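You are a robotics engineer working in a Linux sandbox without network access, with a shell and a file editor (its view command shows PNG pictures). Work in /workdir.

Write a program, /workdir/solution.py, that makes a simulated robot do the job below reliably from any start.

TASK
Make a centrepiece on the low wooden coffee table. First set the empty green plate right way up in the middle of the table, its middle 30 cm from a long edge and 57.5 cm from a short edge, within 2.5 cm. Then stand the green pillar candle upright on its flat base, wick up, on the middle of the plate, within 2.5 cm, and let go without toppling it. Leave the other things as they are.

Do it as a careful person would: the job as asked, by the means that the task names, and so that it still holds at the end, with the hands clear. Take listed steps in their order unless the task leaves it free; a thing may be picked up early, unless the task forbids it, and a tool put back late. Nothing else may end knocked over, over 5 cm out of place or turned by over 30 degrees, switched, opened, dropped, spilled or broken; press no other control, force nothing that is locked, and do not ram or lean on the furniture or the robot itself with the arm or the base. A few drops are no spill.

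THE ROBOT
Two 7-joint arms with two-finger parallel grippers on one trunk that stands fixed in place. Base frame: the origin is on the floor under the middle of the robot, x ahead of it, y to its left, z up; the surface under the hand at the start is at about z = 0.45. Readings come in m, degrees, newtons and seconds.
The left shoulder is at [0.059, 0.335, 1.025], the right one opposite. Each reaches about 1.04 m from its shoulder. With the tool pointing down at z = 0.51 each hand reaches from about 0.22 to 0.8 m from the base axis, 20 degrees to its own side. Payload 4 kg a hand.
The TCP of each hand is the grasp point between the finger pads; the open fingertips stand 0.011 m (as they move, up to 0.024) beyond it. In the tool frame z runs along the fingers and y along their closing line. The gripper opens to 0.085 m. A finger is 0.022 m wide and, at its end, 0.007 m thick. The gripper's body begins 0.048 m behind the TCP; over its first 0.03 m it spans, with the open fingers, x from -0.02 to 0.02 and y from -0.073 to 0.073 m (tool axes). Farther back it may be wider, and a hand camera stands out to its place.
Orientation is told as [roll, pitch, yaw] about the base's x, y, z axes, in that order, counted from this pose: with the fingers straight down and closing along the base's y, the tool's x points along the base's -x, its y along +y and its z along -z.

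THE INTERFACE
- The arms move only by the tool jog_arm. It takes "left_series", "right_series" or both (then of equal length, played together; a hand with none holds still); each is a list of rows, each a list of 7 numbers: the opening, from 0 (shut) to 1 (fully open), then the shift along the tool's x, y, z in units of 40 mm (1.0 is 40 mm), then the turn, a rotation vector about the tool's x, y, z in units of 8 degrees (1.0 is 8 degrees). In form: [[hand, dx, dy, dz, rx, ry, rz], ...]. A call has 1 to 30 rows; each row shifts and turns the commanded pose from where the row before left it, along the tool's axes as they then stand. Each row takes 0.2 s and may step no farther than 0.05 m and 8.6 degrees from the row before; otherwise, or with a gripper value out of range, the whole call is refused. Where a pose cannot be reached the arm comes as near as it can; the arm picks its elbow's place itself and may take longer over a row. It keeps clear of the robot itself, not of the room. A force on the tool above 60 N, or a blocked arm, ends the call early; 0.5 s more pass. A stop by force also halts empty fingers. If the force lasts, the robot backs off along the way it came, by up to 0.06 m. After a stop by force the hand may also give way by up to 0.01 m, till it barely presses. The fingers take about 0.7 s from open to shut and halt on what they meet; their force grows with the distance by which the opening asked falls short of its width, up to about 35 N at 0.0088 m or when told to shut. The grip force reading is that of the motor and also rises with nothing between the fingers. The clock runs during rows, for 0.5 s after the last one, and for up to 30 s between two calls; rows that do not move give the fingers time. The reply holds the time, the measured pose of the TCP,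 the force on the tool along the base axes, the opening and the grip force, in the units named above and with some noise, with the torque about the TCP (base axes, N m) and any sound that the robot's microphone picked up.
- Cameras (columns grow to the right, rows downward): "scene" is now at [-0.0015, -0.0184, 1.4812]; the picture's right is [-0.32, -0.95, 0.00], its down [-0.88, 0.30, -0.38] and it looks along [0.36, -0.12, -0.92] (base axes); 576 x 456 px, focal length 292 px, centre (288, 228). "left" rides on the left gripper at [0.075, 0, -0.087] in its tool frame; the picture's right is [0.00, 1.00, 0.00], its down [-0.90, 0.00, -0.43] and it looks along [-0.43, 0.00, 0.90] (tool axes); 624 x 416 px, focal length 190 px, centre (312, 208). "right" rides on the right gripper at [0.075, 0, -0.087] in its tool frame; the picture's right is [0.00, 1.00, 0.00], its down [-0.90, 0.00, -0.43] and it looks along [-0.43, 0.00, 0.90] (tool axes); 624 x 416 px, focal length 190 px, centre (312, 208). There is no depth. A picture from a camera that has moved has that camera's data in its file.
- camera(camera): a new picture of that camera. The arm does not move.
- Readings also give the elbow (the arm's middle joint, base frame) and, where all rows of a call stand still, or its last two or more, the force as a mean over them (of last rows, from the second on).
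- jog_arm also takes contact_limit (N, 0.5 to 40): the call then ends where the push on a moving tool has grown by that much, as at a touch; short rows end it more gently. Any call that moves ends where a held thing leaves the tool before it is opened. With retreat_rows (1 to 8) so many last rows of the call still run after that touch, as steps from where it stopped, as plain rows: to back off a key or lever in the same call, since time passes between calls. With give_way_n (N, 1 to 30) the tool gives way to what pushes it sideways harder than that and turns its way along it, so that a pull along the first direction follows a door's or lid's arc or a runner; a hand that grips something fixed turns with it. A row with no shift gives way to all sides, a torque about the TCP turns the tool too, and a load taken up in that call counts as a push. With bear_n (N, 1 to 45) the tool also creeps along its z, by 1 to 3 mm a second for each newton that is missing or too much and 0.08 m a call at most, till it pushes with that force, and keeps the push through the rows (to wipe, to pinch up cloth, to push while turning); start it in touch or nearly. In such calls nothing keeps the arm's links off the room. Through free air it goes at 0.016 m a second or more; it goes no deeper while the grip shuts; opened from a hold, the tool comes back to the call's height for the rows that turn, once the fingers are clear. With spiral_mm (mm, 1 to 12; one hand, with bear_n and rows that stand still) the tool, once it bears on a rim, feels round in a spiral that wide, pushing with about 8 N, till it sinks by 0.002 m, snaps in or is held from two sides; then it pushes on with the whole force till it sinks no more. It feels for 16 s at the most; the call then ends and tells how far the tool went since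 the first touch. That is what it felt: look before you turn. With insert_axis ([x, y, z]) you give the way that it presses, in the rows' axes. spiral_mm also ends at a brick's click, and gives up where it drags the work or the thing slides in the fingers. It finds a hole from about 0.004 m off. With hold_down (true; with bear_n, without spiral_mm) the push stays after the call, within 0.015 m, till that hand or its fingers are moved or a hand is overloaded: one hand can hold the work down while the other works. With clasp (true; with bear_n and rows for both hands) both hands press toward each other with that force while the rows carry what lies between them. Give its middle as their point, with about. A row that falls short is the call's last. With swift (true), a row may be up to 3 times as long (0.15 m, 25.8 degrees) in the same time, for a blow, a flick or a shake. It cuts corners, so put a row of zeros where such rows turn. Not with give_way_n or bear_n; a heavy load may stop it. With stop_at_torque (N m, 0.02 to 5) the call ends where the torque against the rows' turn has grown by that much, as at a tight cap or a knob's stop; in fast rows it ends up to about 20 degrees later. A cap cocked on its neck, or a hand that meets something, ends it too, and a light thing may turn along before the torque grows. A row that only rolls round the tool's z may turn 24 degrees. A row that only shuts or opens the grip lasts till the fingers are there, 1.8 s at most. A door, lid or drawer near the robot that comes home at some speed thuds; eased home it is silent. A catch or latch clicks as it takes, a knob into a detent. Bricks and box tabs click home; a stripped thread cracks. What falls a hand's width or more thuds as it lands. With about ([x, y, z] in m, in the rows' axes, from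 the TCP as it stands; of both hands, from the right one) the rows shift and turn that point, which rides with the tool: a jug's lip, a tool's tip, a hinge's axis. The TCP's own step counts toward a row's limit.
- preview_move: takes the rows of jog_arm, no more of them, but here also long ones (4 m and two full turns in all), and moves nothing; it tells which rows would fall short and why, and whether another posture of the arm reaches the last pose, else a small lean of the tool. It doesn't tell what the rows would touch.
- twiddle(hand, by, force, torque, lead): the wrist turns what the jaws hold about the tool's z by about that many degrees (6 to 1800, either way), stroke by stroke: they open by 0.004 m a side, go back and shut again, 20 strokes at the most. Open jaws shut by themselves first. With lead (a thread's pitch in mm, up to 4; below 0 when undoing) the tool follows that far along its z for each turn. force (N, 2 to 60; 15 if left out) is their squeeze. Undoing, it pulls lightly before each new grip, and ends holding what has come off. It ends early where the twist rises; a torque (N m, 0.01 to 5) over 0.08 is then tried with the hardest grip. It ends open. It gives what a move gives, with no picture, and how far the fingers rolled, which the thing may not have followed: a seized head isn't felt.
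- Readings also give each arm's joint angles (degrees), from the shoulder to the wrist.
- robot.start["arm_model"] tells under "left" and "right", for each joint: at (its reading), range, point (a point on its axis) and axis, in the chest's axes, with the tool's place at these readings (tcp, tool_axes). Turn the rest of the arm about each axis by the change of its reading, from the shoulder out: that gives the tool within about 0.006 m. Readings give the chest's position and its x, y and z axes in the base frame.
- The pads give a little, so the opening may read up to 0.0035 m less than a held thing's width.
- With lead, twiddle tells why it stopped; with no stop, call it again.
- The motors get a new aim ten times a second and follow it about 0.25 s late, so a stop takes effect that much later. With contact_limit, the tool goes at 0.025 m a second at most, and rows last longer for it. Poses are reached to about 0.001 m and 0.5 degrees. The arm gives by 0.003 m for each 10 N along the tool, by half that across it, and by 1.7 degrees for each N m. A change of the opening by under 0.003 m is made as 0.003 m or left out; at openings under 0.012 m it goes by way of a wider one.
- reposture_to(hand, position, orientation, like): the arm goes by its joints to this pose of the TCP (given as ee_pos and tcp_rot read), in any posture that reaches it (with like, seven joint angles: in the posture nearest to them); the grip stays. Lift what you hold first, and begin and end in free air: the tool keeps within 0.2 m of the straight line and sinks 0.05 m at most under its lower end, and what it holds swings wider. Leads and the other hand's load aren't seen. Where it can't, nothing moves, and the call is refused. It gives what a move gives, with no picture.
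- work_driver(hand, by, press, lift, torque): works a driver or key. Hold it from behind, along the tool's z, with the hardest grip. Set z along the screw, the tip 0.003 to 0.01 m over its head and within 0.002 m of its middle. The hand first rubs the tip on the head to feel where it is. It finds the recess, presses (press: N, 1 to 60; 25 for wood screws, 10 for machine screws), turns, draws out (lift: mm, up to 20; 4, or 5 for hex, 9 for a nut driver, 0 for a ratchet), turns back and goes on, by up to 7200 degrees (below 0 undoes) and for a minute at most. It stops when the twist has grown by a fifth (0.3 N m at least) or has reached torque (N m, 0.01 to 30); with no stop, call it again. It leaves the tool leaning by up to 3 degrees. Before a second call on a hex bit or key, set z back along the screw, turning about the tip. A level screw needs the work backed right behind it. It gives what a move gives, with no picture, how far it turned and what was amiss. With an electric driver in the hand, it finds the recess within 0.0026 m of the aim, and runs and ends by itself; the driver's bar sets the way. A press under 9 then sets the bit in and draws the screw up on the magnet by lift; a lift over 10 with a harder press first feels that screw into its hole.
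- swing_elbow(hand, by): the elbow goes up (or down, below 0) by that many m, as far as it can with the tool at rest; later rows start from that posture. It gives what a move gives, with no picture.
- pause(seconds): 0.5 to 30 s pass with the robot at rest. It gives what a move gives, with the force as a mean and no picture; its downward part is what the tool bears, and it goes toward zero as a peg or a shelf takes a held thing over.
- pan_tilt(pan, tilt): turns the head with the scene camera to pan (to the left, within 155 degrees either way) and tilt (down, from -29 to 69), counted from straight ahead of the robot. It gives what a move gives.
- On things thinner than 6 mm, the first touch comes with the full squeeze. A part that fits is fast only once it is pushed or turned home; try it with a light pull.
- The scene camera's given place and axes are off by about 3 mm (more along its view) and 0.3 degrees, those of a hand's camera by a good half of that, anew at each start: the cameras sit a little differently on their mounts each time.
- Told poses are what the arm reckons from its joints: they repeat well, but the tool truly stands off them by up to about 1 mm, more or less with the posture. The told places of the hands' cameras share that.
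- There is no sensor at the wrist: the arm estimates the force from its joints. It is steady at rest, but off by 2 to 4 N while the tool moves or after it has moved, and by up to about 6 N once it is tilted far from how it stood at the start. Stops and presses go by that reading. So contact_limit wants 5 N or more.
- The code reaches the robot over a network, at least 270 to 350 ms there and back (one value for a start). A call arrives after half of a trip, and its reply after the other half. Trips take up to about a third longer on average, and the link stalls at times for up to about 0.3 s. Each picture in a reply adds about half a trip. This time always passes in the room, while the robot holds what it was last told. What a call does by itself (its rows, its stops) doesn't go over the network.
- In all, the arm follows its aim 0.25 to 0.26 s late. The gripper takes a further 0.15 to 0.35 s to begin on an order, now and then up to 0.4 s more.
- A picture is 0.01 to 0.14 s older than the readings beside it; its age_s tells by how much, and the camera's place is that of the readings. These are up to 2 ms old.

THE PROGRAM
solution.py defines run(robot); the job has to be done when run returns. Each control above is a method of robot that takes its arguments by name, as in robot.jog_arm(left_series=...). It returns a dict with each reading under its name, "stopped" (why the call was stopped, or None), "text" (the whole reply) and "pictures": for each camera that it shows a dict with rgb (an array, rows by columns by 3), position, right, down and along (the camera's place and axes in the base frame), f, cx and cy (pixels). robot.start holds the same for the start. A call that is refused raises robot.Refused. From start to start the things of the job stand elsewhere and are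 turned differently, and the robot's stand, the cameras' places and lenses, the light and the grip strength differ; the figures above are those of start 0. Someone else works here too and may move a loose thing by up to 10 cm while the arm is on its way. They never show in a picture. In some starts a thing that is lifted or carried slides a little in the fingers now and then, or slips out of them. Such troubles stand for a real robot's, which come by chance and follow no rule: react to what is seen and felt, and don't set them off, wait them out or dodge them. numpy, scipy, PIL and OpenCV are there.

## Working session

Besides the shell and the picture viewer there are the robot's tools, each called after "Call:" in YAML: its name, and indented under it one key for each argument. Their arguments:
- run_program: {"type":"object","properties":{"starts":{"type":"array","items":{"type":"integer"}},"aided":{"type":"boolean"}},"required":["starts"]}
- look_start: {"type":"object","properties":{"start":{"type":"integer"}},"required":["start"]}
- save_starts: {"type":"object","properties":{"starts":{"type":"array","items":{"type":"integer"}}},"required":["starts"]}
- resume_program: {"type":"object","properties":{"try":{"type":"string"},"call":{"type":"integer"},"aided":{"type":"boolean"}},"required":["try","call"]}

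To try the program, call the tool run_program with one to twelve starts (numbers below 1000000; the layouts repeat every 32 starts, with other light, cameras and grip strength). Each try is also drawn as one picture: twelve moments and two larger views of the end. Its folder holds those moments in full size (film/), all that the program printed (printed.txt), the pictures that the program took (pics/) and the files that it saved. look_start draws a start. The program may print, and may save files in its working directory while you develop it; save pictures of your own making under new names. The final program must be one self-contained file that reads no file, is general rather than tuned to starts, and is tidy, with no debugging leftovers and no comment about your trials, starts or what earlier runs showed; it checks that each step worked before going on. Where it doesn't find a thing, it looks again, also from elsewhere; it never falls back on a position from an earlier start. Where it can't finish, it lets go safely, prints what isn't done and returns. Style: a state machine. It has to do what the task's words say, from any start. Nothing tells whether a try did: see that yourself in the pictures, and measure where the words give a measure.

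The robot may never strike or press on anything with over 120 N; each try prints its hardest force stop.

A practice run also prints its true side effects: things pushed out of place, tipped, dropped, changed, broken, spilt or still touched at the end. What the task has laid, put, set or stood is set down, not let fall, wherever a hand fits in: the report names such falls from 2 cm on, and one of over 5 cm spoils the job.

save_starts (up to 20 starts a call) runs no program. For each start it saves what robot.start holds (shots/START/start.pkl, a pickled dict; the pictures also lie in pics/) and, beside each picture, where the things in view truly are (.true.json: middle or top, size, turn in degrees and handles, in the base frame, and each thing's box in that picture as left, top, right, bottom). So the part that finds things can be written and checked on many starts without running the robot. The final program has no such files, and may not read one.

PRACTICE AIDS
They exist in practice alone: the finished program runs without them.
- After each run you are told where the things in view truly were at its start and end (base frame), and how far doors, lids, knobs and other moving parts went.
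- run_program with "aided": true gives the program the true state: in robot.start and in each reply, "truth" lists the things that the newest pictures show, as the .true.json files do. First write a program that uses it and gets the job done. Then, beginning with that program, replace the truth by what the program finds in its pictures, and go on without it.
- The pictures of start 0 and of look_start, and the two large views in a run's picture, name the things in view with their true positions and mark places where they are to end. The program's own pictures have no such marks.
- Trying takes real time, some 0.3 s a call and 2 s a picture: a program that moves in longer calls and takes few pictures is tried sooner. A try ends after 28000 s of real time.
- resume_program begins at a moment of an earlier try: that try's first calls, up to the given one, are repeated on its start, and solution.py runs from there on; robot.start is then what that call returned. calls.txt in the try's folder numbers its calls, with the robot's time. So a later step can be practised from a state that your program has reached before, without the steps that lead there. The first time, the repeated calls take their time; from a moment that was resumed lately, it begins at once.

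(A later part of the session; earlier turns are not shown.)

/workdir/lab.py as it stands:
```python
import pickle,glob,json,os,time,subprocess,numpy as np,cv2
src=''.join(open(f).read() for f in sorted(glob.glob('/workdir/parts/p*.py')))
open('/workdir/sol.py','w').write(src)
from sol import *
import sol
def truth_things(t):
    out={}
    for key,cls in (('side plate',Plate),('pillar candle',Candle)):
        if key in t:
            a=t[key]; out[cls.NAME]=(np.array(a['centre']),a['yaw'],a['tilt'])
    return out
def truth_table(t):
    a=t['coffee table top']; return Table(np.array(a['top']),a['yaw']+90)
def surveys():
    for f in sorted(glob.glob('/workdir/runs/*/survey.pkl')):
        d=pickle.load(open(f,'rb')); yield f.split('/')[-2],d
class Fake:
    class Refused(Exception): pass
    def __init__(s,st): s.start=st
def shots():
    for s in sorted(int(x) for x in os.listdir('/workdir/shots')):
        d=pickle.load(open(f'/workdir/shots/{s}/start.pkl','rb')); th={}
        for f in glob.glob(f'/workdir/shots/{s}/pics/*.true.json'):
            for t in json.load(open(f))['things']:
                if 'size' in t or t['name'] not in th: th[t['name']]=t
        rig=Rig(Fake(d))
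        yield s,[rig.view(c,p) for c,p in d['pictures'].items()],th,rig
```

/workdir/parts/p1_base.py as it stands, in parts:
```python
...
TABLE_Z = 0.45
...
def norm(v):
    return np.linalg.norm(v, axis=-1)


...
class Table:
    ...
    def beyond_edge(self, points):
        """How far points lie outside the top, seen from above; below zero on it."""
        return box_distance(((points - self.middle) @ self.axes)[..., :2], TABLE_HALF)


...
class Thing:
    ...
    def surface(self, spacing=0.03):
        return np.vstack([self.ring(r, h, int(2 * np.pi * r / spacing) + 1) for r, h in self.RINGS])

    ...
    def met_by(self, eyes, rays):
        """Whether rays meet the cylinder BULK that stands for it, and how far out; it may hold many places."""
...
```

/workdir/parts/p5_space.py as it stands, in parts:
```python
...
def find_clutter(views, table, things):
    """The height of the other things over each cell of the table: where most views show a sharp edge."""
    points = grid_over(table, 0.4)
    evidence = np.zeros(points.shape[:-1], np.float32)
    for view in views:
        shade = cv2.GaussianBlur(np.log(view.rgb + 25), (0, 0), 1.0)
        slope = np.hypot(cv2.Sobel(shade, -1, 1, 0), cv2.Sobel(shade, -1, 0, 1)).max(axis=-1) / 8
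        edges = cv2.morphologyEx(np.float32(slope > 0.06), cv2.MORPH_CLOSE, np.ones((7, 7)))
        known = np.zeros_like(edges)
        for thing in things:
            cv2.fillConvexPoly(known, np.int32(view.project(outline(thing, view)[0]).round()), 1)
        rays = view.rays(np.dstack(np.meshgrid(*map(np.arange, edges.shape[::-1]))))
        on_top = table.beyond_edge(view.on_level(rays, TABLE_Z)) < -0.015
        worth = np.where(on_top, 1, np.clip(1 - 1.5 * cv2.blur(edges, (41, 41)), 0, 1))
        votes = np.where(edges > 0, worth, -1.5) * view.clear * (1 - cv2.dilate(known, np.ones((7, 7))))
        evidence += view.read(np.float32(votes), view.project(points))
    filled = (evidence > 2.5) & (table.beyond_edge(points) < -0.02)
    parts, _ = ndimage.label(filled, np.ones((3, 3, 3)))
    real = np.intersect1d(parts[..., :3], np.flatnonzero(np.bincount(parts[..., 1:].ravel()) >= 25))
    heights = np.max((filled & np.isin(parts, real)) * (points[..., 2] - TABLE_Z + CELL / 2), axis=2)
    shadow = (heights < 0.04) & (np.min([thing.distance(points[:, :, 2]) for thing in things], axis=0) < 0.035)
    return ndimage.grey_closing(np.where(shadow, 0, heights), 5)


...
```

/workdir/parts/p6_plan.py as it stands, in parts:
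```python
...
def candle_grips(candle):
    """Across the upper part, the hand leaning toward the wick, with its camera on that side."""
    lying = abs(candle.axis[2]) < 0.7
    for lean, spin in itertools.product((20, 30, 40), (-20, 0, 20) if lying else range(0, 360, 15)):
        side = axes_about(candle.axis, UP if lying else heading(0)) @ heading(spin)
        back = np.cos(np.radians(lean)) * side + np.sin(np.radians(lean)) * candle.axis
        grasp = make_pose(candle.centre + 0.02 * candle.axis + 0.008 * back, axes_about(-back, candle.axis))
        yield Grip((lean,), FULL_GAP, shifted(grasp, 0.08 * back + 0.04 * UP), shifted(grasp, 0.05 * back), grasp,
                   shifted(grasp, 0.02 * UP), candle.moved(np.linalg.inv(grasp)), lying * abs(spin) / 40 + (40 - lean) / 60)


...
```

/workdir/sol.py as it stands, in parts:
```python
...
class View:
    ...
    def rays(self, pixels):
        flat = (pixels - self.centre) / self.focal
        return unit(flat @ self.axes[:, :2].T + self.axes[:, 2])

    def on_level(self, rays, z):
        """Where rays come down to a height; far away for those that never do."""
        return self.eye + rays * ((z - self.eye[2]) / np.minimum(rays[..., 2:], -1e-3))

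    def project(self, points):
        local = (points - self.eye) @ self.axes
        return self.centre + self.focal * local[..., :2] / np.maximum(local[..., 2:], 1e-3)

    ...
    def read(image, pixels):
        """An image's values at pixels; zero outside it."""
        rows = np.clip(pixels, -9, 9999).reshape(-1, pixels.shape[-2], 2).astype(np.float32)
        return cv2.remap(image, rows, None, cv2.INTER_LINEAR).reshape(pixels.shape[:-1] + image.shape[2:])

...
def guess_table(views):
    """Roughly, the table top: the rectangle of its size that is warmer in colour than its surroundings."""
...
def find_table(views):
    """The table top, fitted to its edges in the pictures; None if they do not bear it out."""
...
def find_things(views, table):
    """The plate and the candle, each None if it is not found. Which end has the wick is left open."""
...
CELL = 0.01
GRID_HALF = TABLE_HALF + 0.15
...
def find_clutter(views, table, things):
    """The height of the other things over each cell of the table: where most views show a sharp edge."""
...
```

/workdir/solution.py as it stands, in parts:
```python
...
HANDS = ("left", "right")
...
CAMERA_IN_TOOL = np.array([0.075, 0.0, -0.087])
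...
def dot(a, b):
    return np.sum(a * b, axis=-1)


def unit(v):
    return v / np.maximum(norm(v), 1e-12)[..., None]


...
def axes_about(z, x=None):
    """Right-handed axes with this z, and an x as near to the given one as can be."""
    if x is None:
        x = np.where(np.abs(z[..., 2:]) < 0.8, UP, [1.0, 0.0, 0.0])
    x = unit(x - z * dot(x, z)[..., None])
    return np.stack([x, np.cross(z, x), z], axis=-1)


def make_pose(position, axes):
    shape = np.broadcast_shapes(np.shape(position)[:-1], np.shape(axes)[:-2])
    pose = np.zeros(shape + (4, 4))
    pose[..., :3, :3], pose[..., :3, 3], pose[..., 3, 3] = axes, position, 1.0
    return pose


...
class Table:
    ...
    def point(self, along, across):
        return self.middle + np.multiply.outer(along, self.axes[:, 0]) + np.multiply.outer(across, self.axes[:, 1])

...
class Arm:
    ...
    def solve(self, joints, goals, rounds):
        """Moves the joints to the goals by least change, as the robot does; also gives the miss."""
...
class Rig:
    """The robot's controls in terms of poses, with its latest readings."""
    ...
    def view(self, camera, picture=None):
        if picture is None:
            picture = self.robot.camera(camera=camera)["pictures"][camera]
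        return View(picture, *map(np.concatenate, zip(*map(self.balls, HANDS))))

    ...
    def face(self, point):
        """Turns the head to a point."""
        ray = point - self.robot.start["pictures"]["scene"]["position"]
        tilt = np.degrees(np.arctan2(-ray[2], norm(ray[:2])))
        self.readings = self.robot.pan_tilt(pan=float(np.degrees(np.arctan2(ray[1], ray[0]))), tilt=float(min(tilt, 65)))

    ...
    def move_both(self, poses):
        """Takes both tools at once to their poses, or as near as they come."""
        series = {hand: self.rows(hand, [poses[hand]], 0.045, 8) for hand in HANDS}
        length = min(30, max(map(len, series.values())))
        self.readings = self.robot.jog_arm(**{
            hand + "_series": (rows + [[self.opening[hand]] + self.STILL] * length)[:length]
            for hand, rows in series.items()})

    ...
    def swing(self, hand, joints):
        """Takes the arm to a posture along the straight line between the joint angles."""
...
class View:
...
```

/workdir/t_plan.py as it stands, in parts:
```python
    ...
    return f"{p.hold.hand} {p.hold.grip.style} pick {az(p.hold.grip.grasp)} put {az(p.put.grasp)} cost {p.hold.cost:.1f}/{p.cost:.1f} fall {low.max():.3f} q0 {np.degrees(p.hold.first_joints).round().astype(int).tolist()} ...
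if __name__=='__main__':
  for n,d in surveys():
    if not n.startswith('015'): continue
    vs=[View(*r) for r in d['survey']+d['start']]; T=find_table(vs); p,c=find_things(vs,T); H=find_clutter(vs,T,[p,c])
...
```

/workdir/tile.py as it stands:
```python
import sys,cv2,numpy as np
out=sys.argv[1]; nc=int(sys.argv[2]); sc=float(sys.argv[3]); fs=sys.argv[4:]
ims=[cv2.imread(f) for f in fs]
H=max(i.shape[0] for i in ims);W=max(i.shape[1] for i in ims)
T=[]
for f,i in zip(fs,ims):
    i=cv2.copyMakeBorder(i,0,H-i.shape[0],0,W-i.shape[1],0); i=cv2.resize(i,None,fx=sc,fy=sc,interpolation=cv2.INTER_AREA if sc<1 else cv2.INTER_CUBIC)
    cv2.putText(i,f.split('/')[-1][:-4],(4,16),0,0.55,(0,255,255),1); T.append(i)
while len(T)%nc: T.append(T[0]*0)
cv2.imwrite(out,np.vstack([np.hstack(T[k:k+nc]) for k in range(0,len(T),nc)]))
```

```bash
cd /workdir; cat > collect.py <<'E'


import pickle
_init=View.__init__
def _keep(s,p,c,r): _init(s,p,c,r); s.raw=(p,c,r)
View.__init__=_keep
def outlook(hand, spot, table):
    side = 1 if hand == "left" else -1
    eye = np.array([spot[0], side * spot[1], 0.98])
    across = table.axes[:, 1] * np.sign(dot(table.axes[:, 1], [1, -0.2 * side, 0]))
    abreast = table.point(0.6 * dot(eye - table.middle, table.axes[:, 0]), 0)
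    aim = unit(abreast + 0.36 * across - eye) + unit(abreast - 0.18 * across - eye)
    axes = axes_about(unit(aim), across)
    return make_pose(eye - axes @ CAMERA_IN_TOOL, axes)
def run(robot):
    rig=Rig(robot); first=[rig.view(c,p) for c,p in robot.start['pictures'].items()]
    out={'start':[v.raw for v in first],'survey':[]}
    truth={t['name']:t for t in robot.start['truth']}
    table=guess_table(first)
    rig.face(table.middle)
    home,inner,far,front,wide=(.52,.46),(.50,.10),(.68,.06),(.68,.34),(.40,.52)
    def snap(c):
        r=robot.camera(camera=c); out['survey'].append(rig.view(c,r['pictures'][c]).raw)
        for t in r['truth']: truth[t['name']]=t
    for h in HANDS:
        q,e=rig.arms[h].solve(np.radians([[0,30,0,90,0,55,0]]),outlook(h,home,table),20); rig.swing(h,q[0])
    for spots in ((inner,wide),(far,front),(front,far),(wide,inner),(home,home)):
        rig.move_both({h:outlook(h,s,table) for h,s in zip(HANDS,spots)})
        for h in HANDS: snap(h)
        if 'out of reach' in rig.readings['text'] or 'body' in rig.readings['text']: print(spots,rig.readings['text'][:150])
    snap('scene'); out['truth']=truth; out['model']=robot.start['arm_model']; out['readings']={k:v for k,v in rig.readings.items() if k!='pictures'}
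    pickle.dump(out,open('survey.pkl','wb'))
E
cat parts/p*.py collect.py > solution.py; python -c "import solution"
```

```text
(no output)
```

Call:
run_program:
  starts: [0,1,3,6,7,9,11,14,15,20,21,24]
  aided: true

```text
start 0: the program ran to its end; ended at 37 s after 21 calls; force stops 0; side effects: none; picture: runs/016_start0/film.png
truly, at the start (base frame, m): side plate middle [0.525, 0.03, 0.461], turned -46.0 degrees; coffee table top top [0.477, -0.159, 0.45], turned -45.0 degrees; pillar candle middle [0.538, -0.183, 0.483], turned -46.0 degrees
truly, at the end (base frame, m): side plate middle [0.525, 0.03, 0.461], turned -46.0 degrees; coffee table top top [0.477, -0.159, 0.45], turned -45.0 degrees; pillar candle middle [0.538, -0.183, 0.483], turned -46.0 degrees; lever nutcracker lever middle [0.176, -0.431, 0.62], turned to 0.0 degrees (shut 0.0, open 75.0)
truly, parts that move: lever nutcracker lever turns from 0 (shut) to 75 (open) degrees: 0 at the start, 0 to 0 on the way, 0 at the end; television remote power key slides from 0 (shut) to 3 (open) mm: -0 at the start, -0 to -0 on the way, -0 at the end; television remote channel key slides from 0 (shut) to 3 (open) mm: -0 at the start, -0 to -0 on the way, -0 at the end

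start 1: the program ran to its end; ended at 39 s after 22 calls; force stops 0; side effects: none; picture: runs/016_start1/film.png
truly, at the start (base frame, m): side plate middle [0.59, -0.224, 0.461], turned -44.0 degrees; coffee table top top [0.548, -0.159, 0.45], turned -45.0 degrees; pillar candle middle [0.616, -0.191, 0.496], turned -46.0 degrees; lever nutcracker lever middle [0.247, -0.431, 0.62], turned to 0.0 degrees (shut 0.0, open 75.0)
truly, at the end (base frame, m): side plate middle [0.59, -0.224, 0.461], turned -44.0 degrees; coffee table top top [0.548, -0.159, 0.45], turned -45.0 degrees; pillar candle middle [0.616, -0.191, 0.496], turned -46.0 degrees; lever nutcracker lever middle [0.247, -0.431, 0.62], turned to 0.0 degrees (shut 0.0, open 75.0)
truly, parts that move: lever nutcracker lever turns from 0 (shut) to 75 (open) degrees: 0 at the start, 0 to 0 on the way, 0 at the end

start 3: the program ran to its end; ended at 40 s after 22 calls; force stops 0; side effects: none; picture: runs/016_start3/film.png
truly, at the start (base frame, m): side plate middle [0.378, -0.032, 0.461], turned 92.0 degrees; coffee table top top [0.513, -0.124, 0.45], turned -45.0 degrees; pillar candle middle [0.605, -0.111, 0.483], turned -46.0 degrees
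truly, at the end (base frame, m): side plate middle [0.378, -0.032, 0.461], turned 92.0 degrees; coffee table top top [0.513, -0.124, 0.45], turned -45.0 degrees; pillar candle middle [0.605, -0.111, 0.483], turned -46.0 degrees; lever nutcracker lever middle [0.212, -0.395, 0.62], turned to 0.0 degrees (shut 0.0, open 75.0)
truly, parts that move: lever nutcracker lever turns from 0 (shut) to 75 (open) degrees: 0 at the start, 0 to 0 on the way, 0 at the end

start 6: the program ran to its end; ended at 36 s after 21 calls; force stops 0; side effects: none; picture: runs/016_start6/film.png
truly, at the start (base frame, m): side plate middle [0.658, -0.048, 0.495], turned 93.0 degrees; coffee table top top [0.513, -0.124, 0.45], turned -45.0 degrees; pillar candle middle [0.73, -0.028, 0.482], turned -38.0 degrees
truly, at the end (base frame, m): side plate middle [0.658, -0.048, 0.495], turned 93.0 degrees; coffee table top top [0.513, -0.124, 0.45], turned -45.0 degrees; pillar candle middle [0.73, -0.028, 0.482], turned -38.0 degrees; lever nutcracker lever middle [0.212, -0.395, 0.62], turned to 0.0 degrees (shut 0.0, open 75.0)
truly, parts that move: lever nutcracker lever turns from 0 (shut) to 75 (open) degrees: 0 at the start, 0 to 0 on the way, 0 at the end

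start 7: the program ran to its end; ended at 34 s after 21 calls; force stops 0; side effects: none; picture: runs/016_start7/film.png
truly, at the start (base frame, m): side plate middle [0.554, 0.11, 0.461], turned 156.0 degrees; coffee table top top [0.7, -0.175, 0.45], turned 0.0 degrees; pillar candle middle [0.76, 0.089, 0.483], turned -1.0 degrees
truly, at the end (base frame, m): side plate middle [0.554, 0.11, 0.461], turned 156.0 degrees; coffee table top top [0.7, -0.175, 0.45], turned 0.0 degrees; pillar candle middle [0.76, 0.089, 0.483], turned -1.0 degrees; lever nutcracker lever middle [0.679, -0.58, 0.62], turned to 0.0 degrees (shut 0.0, open 75.0)
truly, parts that move: lever nutcracker lever turns from 0 (shut) to 75 (open) degrees: 0 at the start, 0 to 0 on the way, 0 at the end

start 9: the program ran to its end; ended at 37 s after 21 calls; force stops 0; side effects: none; picture: runs/016_start9/film.png
truly, at the start (base frame, m): side plate middle [0.64, 0.025, 0.461], turned -27.0 degrees; coffee table top top [0.513, -0.124, 0.45], turned -45.0 degrees; pillar candle middle [0.785, -0.005, 0.483], turned -23.0 degrees
truly, at the end (base frame, m): side plate middle [0.64, 0.025, 0.461], turned -27.0 degrees; coffee table top top [0.513, -0.124, 0.45], turned -45.0 degrees; pillar candle middle [0.785, -0.005, 0.483], turned -23.0 degrees; lever nutcracker lever middle [0.212, -0.395, 0.62], turned to 0.0 degrees (shut 0.0, open 75.0)
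truly, parts that move: lever nutcracker lever turns from 0 (shut) to 75 (open) degrees: 0 at the start, 0 to 0 on the way, 0 at the end

start 11: the program ran to its end; ended at 28 s after 19 calls; force stops 0; side effects: none; picture: runs/016_start11/film.png
truly, at the start (base frame, m): side plate middle [0.726, -0.091, 0.461], turned 73.0 degrees; coffee table top top [0.775, 0.1, 0.45], turned 90.0 degrees; pillar candle middle [0.577, 0.065, 0.483], turned 89.0 degrees
truly, at the end (base frame, m): side plate middle [0.726, -0.091, 0.461], turned 73.0 degrees; coffee table top top [0.775, 0.1, 0.45], turned 90.0 degrees; pillar candle middle [0.577, 0.065, 0.483], turned 89.0 degrees
truly, parts that move: television remote power key slides from 0 (shut) to 3 (open) mm: -0 at the start, -0 to -0 on the way, -0 at the end; television remote channel key slides from 0 (shut) to 3 (open) mm: -0 at the start, -0 to -0 on the way, -0 at the end

start 14: the program ran to its end; ended at 40 s after 22 calls; force stops 0; side effects: none; picture: runs/016_start14/film.png
truly, at the start (base frame, m): side plate middle [0.723, 0.217, 0.461], turned -112.0 degrees; coffee table top top [0.513, -0.194, 0.45], turned -45.0 degrees; pillar candle middle [0.725, -0.066, 0.483], turned -46.0 degrees
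truly, at the end (base frame, m): side plate middle [0.723, 0.217, 0.461], turned -112.0 degrees; coffee table top top [0.513, -0.194, 0.45], turned -45.0 degrees; pillar candle middle [0.725, -0.066, 0.483], turned -46.0 degrees; lever nutcracker lever middle [0.212, -0.466, 0.62], turned to 0.0 degrees (shut 0.0, open 75.0)
truly, parts that move: lever nutcracker lever turns from 0 (shut) to 75 (open) degrees: 0 at the start, 0 to 0 on the way, 0 at the end

start 15: the program ran to its end; ended at 35 s after 21 calls; force stops 0; side effects: none; picture: runs/016_start15/film.png
truly, at the start (base frame, m): side plate middle [0.498, 0.067, 0.461], turned 42.0 degrees; coffee table top top [0.65, -0.125, 0.45], turned 0.0 degrees; pillar candle middle [0.71, 0.015, 0.483], turned -1.0 degrees; lever nutcracker lever middle [0.629, -0.53, 0.62], turned to 0.0 degrees (shut 0.0, open 75.0)
truly, at the end (base frame, m): side plate middle [0.498, 0.067, 0.461], turned 42.0 degrees; coffee table top top [0.65, -0.125, 0.45], turned 0.0 degrees; pillar candle middle [0.71, 0.015, 0.483], turned -1.0 degrees; lever nutcracker lever middle [0.629, -0.53, 0.62], turned to 0.0 degrees (shut 0.0, open 75.0)
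truly, parts that move: lever nutcracker lever turns from 0 (shut) to 75 (open) degrees: 0 at the start, 0 to 0 on the way, 0 at the end

start 20: the program ran to its end; ended at 36 s after 21 calls; force stops 0; side effects: none; picture: runs/016_start20/film.png
truly, at the start (base frame, m): side plate middle [0.433, -0.034, 0.461], turned -45.0 degrees; coffee table top top [0.477, -0.159, 0.45], turned -45.0 degrees; pillar candle middle [0.533, -0.187, 0.483], turned -46.0 degrees
truly, at the end (base frame, m): side plate middle [0.433, -0.034, 0.461], turned -45.0 degrees; coffee table top top [0.477, -0.159, 0.45], turned -45.0 degrees; pillar candle middle [0.533, -0.187, 0.483], turned -46.0 degrees; lever nutcracker lever middle [0.176, -0.431, 0.62], turned to 0.0 degrees (shut 0.0, open 75.0)
truly, parts that move: lever nutcracker lever turns from 0 (shut) to 75 (open) degrees: 0 at the start, 0 to 0 on the way, 0 at the end; television remote power key slides from 0 (shut) to 3 (open) mm: -0 at the start, -0 to -0 on the way, -0 at the end; television remote channel key slides from 0 (shut) to 3 (open) mm: -0 at the start, -0 to -0 on the way, -0 at the end

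start 21: the program ran to its end; ended at 27 s after 19 calls; force stops 0; side effects: none; picture: runs/016_start21/film.png
truly, at the start (base frame, m): side plate middle [0.707, -0.101, 0.461], turned 108.0 degrees; coffee table top top [0.825, 0.05, 0.45], turned 90.0 degrees; pillar candle middle [0.698, 0.11, 0.483], turned 89.0 degrees
truly, at the end (base frame, m): side plate middle [0.707, -0.101, 0.461], turned 108.0 degrees; coffee table top top [0.825, 0.05, 0.45], turned 90.0 degrees; pillar candle middle [0.698, 0.11, 0.483], turned 89.0 degrees
truly, parts that move: television remote power key slides from 0 (shut) to 3 (open) mm: -0 at the start, -0 to -0 on the way, -0 at the end; television remote channel key slides from 0 (shut) to 3 (open) mm: -0 at the start, -0 to -0 on the way, -0 at the end

start 24: the program ran to its end; ended at 35 s after 22 calls; force stops 0; side effects: none; picture: runs/016_start24/film.png
truly, at the start (base frame, m): side plate middle [0.769, 0.201, 0.461], turned -115.0 degrees; coffee table top top [0.548, -0.159, 0.45], turned -45.0 degrees; pillar candle middle [0.754, -0.033, 0.483], turned -46.0 degrees
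truly, at the end (base frame, m): side plate middle [0.769, 0.201, 0.461], turned -115.0 degrees; coffee table top top [0.548, -0.159, 0.45], turned -45.0 degrees; pillar candle middle [0.754, -0.033, 0.483], turned -46.0 degrees; lever nutcracker lever middle [0.247, -0.431, 0.62], turned to 0.0 degrees (shut 0.0, open 75.0)
truly, parts that move: lever nutcracker lever turns from 0 (shut) to 75 (open) degrees: 0 at the start, 0 to 0 on the way, 0 at the end
```

```bash
cd /workdir; sed -i 's#runs/\*/survey.pkl#runs/016*/survey.pkl#' lab.py; cat > t_things.py <<'E'
from lab import *
def err(th,t):
    if th is None: return 'None'
    c,yaw,tilt=t
    s=f"{np.round((th.centre-c)*1000,1)} tilt {th.tilt:.1f}/{tilt}"
    if th.NAME=='candle': s+=f" yaw {(np.degrees(np.arctan2(th.axis[1],th.axis[0]))-yaw+180)%180-90:.1f}"
    return s
def drawmap(T,H,things,name,can=None):
    im=cv2.applyColorMap(np.clip(H/.32*255,0,255).astype(np.uint8).T,cv2.COLORMAP_TURBO); im=cv2.resize(im,None,fx=3,fy=3,interpolation=0)
    def px(q): return tuple(int(x) for x in ((((q-T.middle)@T.axes)[:2]+GRID_HALF)/CELL+.5)*3)
    for th in things:
        for q in th.surface(0.01): cv2.circle(im,px(q),0,(0,255,0))
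    if can is not None: cv2.circle(im,px(np.array(can)),11,(255,255,255))
    cv2.putText(im,name,(5,15),0,.5,(255,255,255)); return im
if __name__=='__main__':
  ims=[]
  for n,d in surveys():
    vs=[View(*r) for r in d['survey']+d['start']]; G=truth_table(d['truth']); tt=truth_things(d['truth']); T=find_table(vs)
    t0=time.time(); p,c=find_things(vs,T); t1=time.time()
    H=find_clutter(vs,T,[p,c])
    print(n,((T.middle-G.middle)*1000).round(1)[:2],round(t1-t0,1),round(time.time()-t1,1),'P',err(p,tt['plate']),'C',err(c,tt['candle']))
    ims.append(drawmap(T,H,(p,c),n,d['truth'].get('food can',{}).get('centre')))
  cv2.imwrite('v/t.png',np.vstack([np.hstack(ims[i:i+4]) for i in range(0,12,4)]))
E
python t_things.py; python tile.py v/t2.png 5 0.6 $(ls runs/016_start9/pics/0[1-9]*t.png runs/016_start9/pics/00[1-9]*t.png 2>/dev/null | sort) $(ls runs/016_start21/pics/0[0-9][1-9]*t.png runs/016_start21/pics/0[1-9]0*t.png 2>/dev/null| sort)
```

```text
016_start0 [-1.9  0.8] 1.4 1.4 P [-2.  -0.9 -0. ] tilt 0.0/0 C [-1.7  1.9  0. ] tilt 90.0/90 yaw 0.7
016_start1 [1.  5.5] 0.8 1.3 P [-0.6  4.7 -0. ] tilt 0.0/0 C [-0.5  3.5  0.8] tilt 82.3/99 yaw 1.9
016_start11 [ 3.1 -2.2] 1.4 1.4 P [ 0.3 -1.  -0. ] tilt 0.0/0 C [ 0.9 -2.1  0. ] tilt 90.0/90 yaw 0.0
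016_start14 [-4.6  1.3] 1.0 1.3 P [-3.6 -0.3 -0. ] tilt 0.0/0 C [-2.3  2.1 -0. ] tilt 90.0/90 yaw 0.1
016_start15 [-2.3  1.8] 1.2 1.3 P [-0.4  2.3 -0. ] tilt 0.0/0 C [-1.6  3.1  0. ] tilt 90.0/90 yaw -0.4
016_start20 [0.7 0.6] 1.1 1.3 P [ 1.1 -0.3 -0. ] tilt 0.0/0 C [ 1.2  0.8 -0. ] tilt 90.0/90 yaw 0.6
016_start21 [-1.7  0.9] 1.2 1.3 P [-2.2  3.2 -0. ] tilt 0.0/0 C [-1.1  0.6 -0. ] tilt 90.0/90 yaw 0.1
016_start24 [-1.9  1.5] 1.1 1.2 P [-1.8 -1.2 -0. ] tilt 0.0/0 C [-1.   1.7 -0. ] tilt 90.0/90 yaw 0.3
016_start3 [-0.1  1.6] 1.0 1.2 P [ 1.3 -0.  -0. ] tilt 0.0/0 C [ 0.4  1.1 -0. ] tilt 90.0/90 yaw 0.2
016_start6 [-3.   1.2] 0.8 1.3 P [-2.   1.1  2.7] tilt 158.3/158 C [-2.3  1.6  1. ] tilt 90.0/90 yaw -0.3
016_start7 [-1.  1.] 1.1 1.3 P [-0.8  0.8 -0. ] tilt 0.0/0 C [-0.8  1.7  0. ] tilt 90.0/90 yaw 0.1
016_start9 [ 0. -1.] 1.1 1.3 P [ 1.1 -2.  -0. ] tilt 0.0/0 C [ 0.5 -1.5  0. ] tilt 90.0/90 yaw -0.3
```

View /workdir/v/t.png

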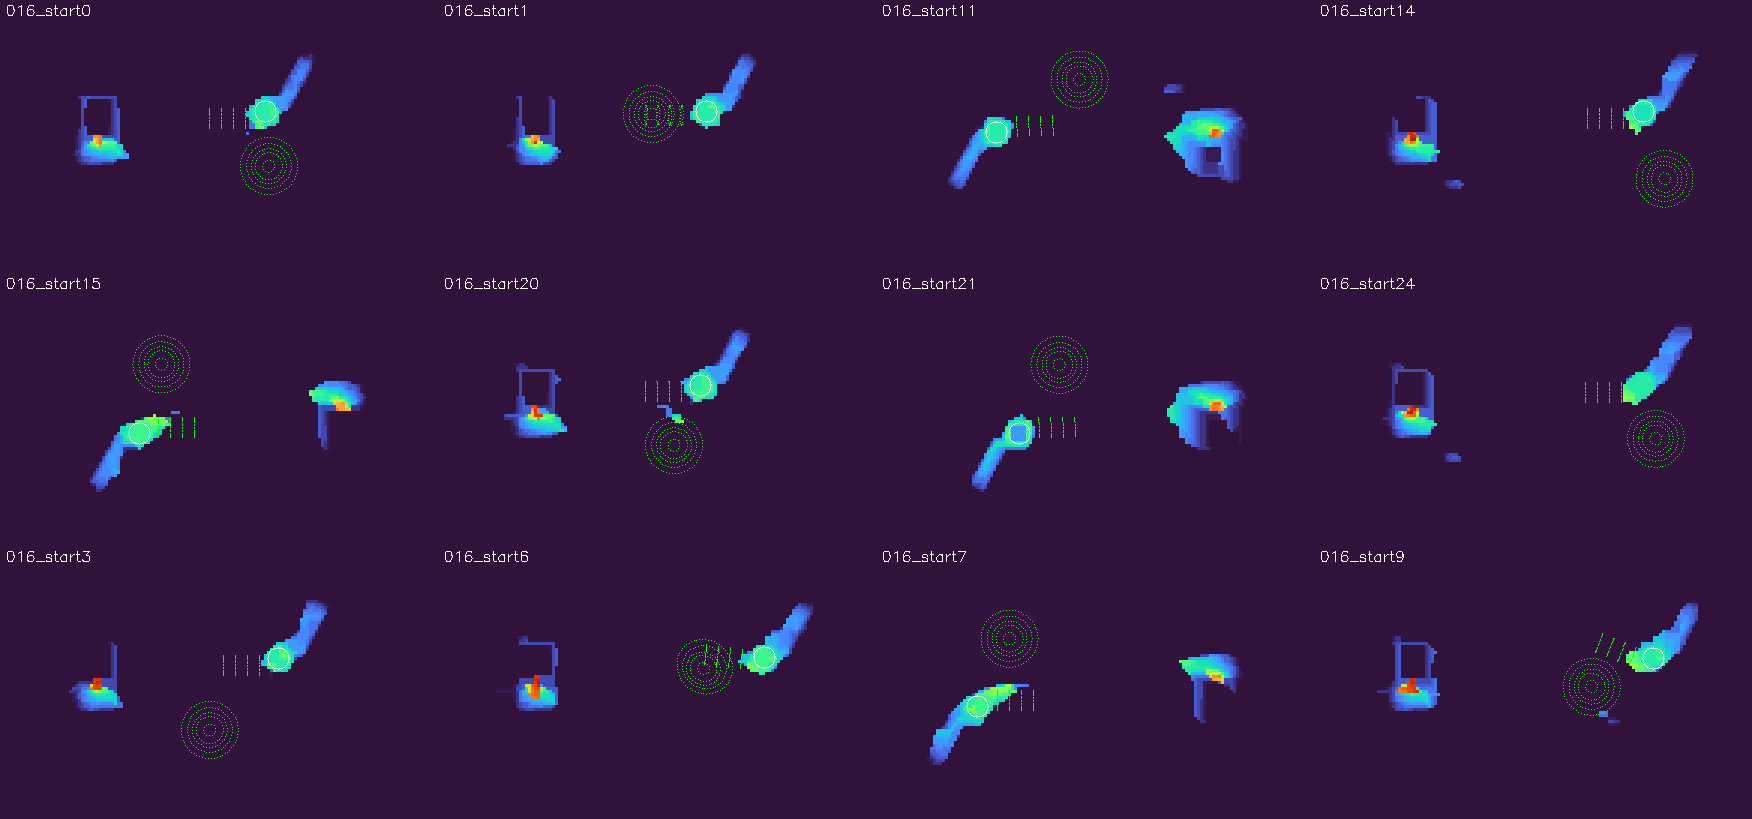

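View /workdir/v/t2.png

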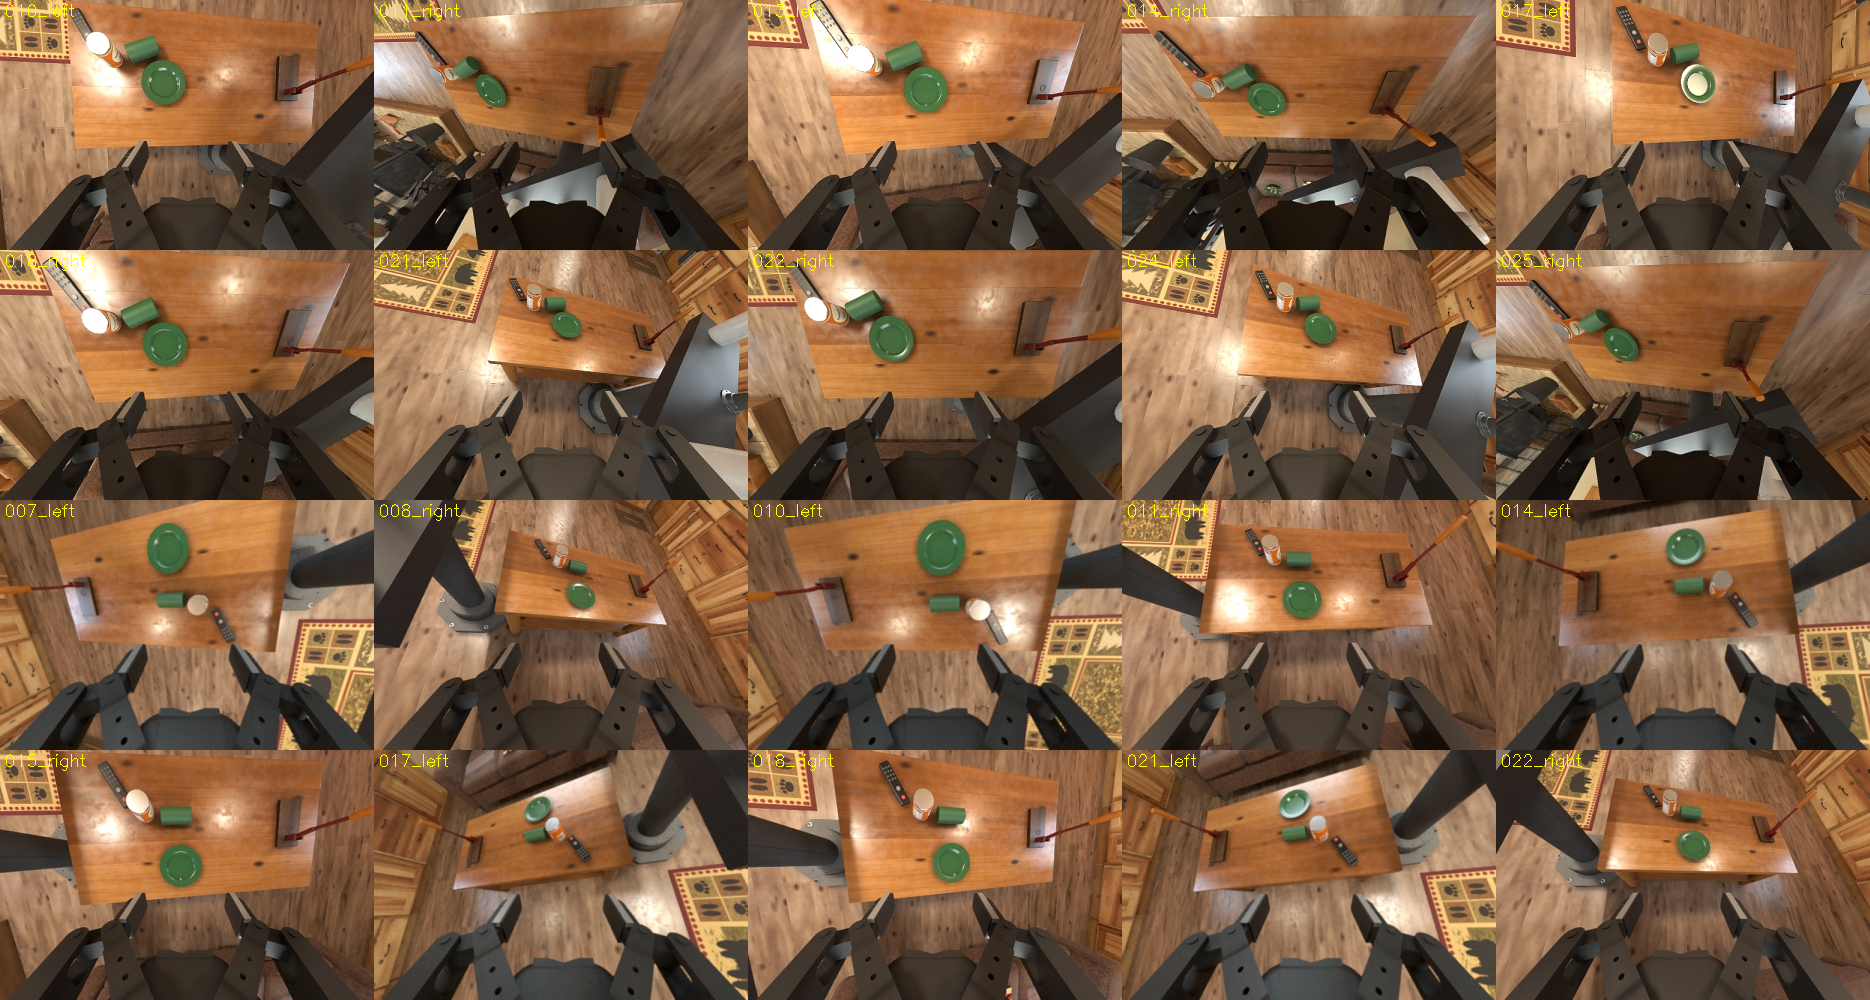

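```bash
cd /workdir; python - <<'E'
s=open('parts/p5_space.py').read()
a=s.index("        known = np.zeros_like(edges)"); b=s.index("    filled = (evidence")
s=s[:a]+'''        rays = view.rays(np.dstack(np.meshgrid(*map(np.arange, edges.shape[::-1]))))
        known = np.float32(np.max([np.multiply(*thing.met_by(view.eye[None], rays.reshape(-1, 3))) for thing in things], axis=0))
        known = known.reshape(edges.shape)
        on_top = table.beyond_edge(view.on_level(rays, TABLE_Z)) < -0.015
        worth = np.where(on_top, 1, np.clip(1 - 1.5 * cv2.blur(edges, (41, 41)), 0, 1))
        votes = np.where(edges > 0, worth, -1.5) * view.clear * (cv2.dilate(known, np.ones((7, 7))) == 0)
        pixels = view.project(points)
        before_green = norm(points - view.eye) < view.read(known * (view.green > 0.04), pixels)
        evidence += view.read(np.float32(votes), pixels) - 3 * before_green
'''+s[b:]
open('parts/p5_space.py','w').write(s)
s=open('parts/p6_plan.py').read()
s=s.replace("itertools.product((20, 30, 40),","itertools.product((0, 10, 20, 30, 40),")
open('parts/p6_plan.py','w').write(s)
E
python t_things.py | cut -c1-60 | tail -2; sed -i "s/startswith('015')/startswith('016')/" t_plan.py; python t_plan.py
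```

```text
016_start7 [-1.  1.] 0.9 1.6 P [-0.8  0.8 -0. ] tilt 0.0/0 C
016_start9 [ 0. -1.] 0.9 1.8 P [ 1.1 -2.  -0. ] tilt 0.0/0 C
016_start0
    plate 0.1 0.2 1.6s holds 109 plans 244 left (-1,) pick az-90/el30 put az-90/el30 cost 1.4/4.3 fall 0.038 q0 [-14, 69, 4, 94, -68, 69, 74]
    candle 0.1 0.2 1.1s holds 234 plans 88 right (20,) pick az45/el70 put az75/el20 cost 2.4/4.3 fall 0.038 q0 [31, 51, 35, 123, 80, -38, 130]
016_start1
    plate 0.1 0.3 1.4s holds 158 plans 175 right (1,) pick az60/el30 put az75/el30 cost 1.6/4.1 fall 0.038 q0 [-42, 67, -1, 109, 104, -60, -95]
    candle 0.1 0.3 1.1s holds 267 plans 105 right (40,) pick az46/el42 put az75/el40 cost 1.0/2.7 fall 0.052 q0 [-38, 67, -33, 123, 37, -25, -142]
016_start11
    plate 0.1 0.3 1.2s holds 115 plans 44 right (1,) pick az45/el30 put az60/el30 cost 2.3/5.6 fall 0.038 q0 [8, 71, 26, 118, -129, 83, 78]
    candle 0.1 0.2 1.1s holds 112 plans 14 left (20,) pick az-138/el62 put az-60/el20 cost 1.6/4.2 fall 0.032 q0 [17, 76, 17, 41, -38, 85, 5]
016_start14
    plate 0.1 0.4 1.3s holds 166 plans 39 right (1,) pick az60/el30 put az75/el30 cost 2.2/6.5 fall 0.068 q0 [8, 71, -20, 97, 45, -38, -85]
    candle 0.1 0.2 1.1s holds 251 plans 88 right (30,) pick az44/el60 put az75/el30 cost 0.6/2.2 fall 0.034 q0 [30, 60, 30, 92, 89, -37, 104]
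016_start15
    plate 0.1 0.3 1.3s holds 141 plans 64 left (1,) pick az-75/el30 put az-60/el30 cost 1.6/4.7 fall 0.038 q0 [-20, 67, 10, 118, -84, 68, -83]
    candle 0.1 0.1 0.1s holds 0 plans 0 None
016_start20
    plate 0.1 0.2 1.4s holds 119 plans 234 right (-1,) pick az90/el30 put az90/el30 cost 1.6/4.5 fall 0.058 q0 [-14, 67, 9, 111, -72, 69, -89]
    candle 0.1 0.1 1.3s holds 74 plans 137 right (40,) pick az67/el46 put az-90/el40 cost 3.1/5.4 fall 0.065 q0 [-6, 58, 19, 120, -94, 59, -36]
016_start21
    plate 0.1 0.4 1.2s holds 144 plans 78 right (1,) pick az45/el30 put az45/el30 cost 1.6/4.6 fall 0.038 q0 [-6, 68, 10, 121, -126, 73, 92]
    candle 0.1 0.1 0.1s holds 24 plans 0 None
016_start24
    plate 0.1 0.4 1.4s holds 166 plans 80 right (1,) pick az45/el30 put az75/el30 cost 2.0/6.2 fall 0.068 q0 [15, 71, -20, 100, 13, -44, -71]
    candle 0.1 0.2 1.1s holds 231 plans 63 right (30,) pick az44/el60 put az75/el30 cost 0.6/2.5 fall 0.036 q0 [30, 62, 28, 83, 97, -35, 92]
016_start3
    plate 0.1 0.2 1.3s holds 121 plans 222 right (-1,) pick az105/el30 put az75/el30 cost 1.4/3.9 fall 0.038 q0 [-10, 68, 10, 101, -60, 73, -96]
    candle 0.1 0.2 1.1s holds 219 plans 90 right (40,) pick az44/el50 put az75/el40 cost 2.0/3.4 fall 0.036 q0 [43, 71, 56, 126, 53, -78, 137]
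016_start6
    plate 0.1 0.2 0.0s holds 0 plans 0 None
    candle 0.1 0.2 1.0s holds 224 plans 63 right (40,) pick az52/el50 put az90/el40 cost 0.6/2.2 fall 0.036 q0 [32, 65, 36, 95, 70, -52, 125]
016_start7
    plate 0.1 0.3 1.1s holds 140 plans 91 right (1,) pick az75/el30 put az45/el30 cost 1.6/4.5 fall 0.038 q0 [5, 67, 4, 114, 71, -64, -90]
    candle 0.1 0.0 0.1s holds 0 plans 0 None
016_start9
    plate 0.1 0.3 1.2s holds 126 plans 157 right (-1,) pick az60/el30 put az75/el30 cost 1.5/4.1 fall 0.038 q0 [-7, 67, -3, 117, -118, 60, -84]
    candle 0.1 0.1 1.2s holds 81 plans 24 right (40,) pick az67/el50 put az-75/el40 cost 0.6/3.8 fall 0.153 q0 [-5, 73, -27, 64, -22, 30, -95]
```

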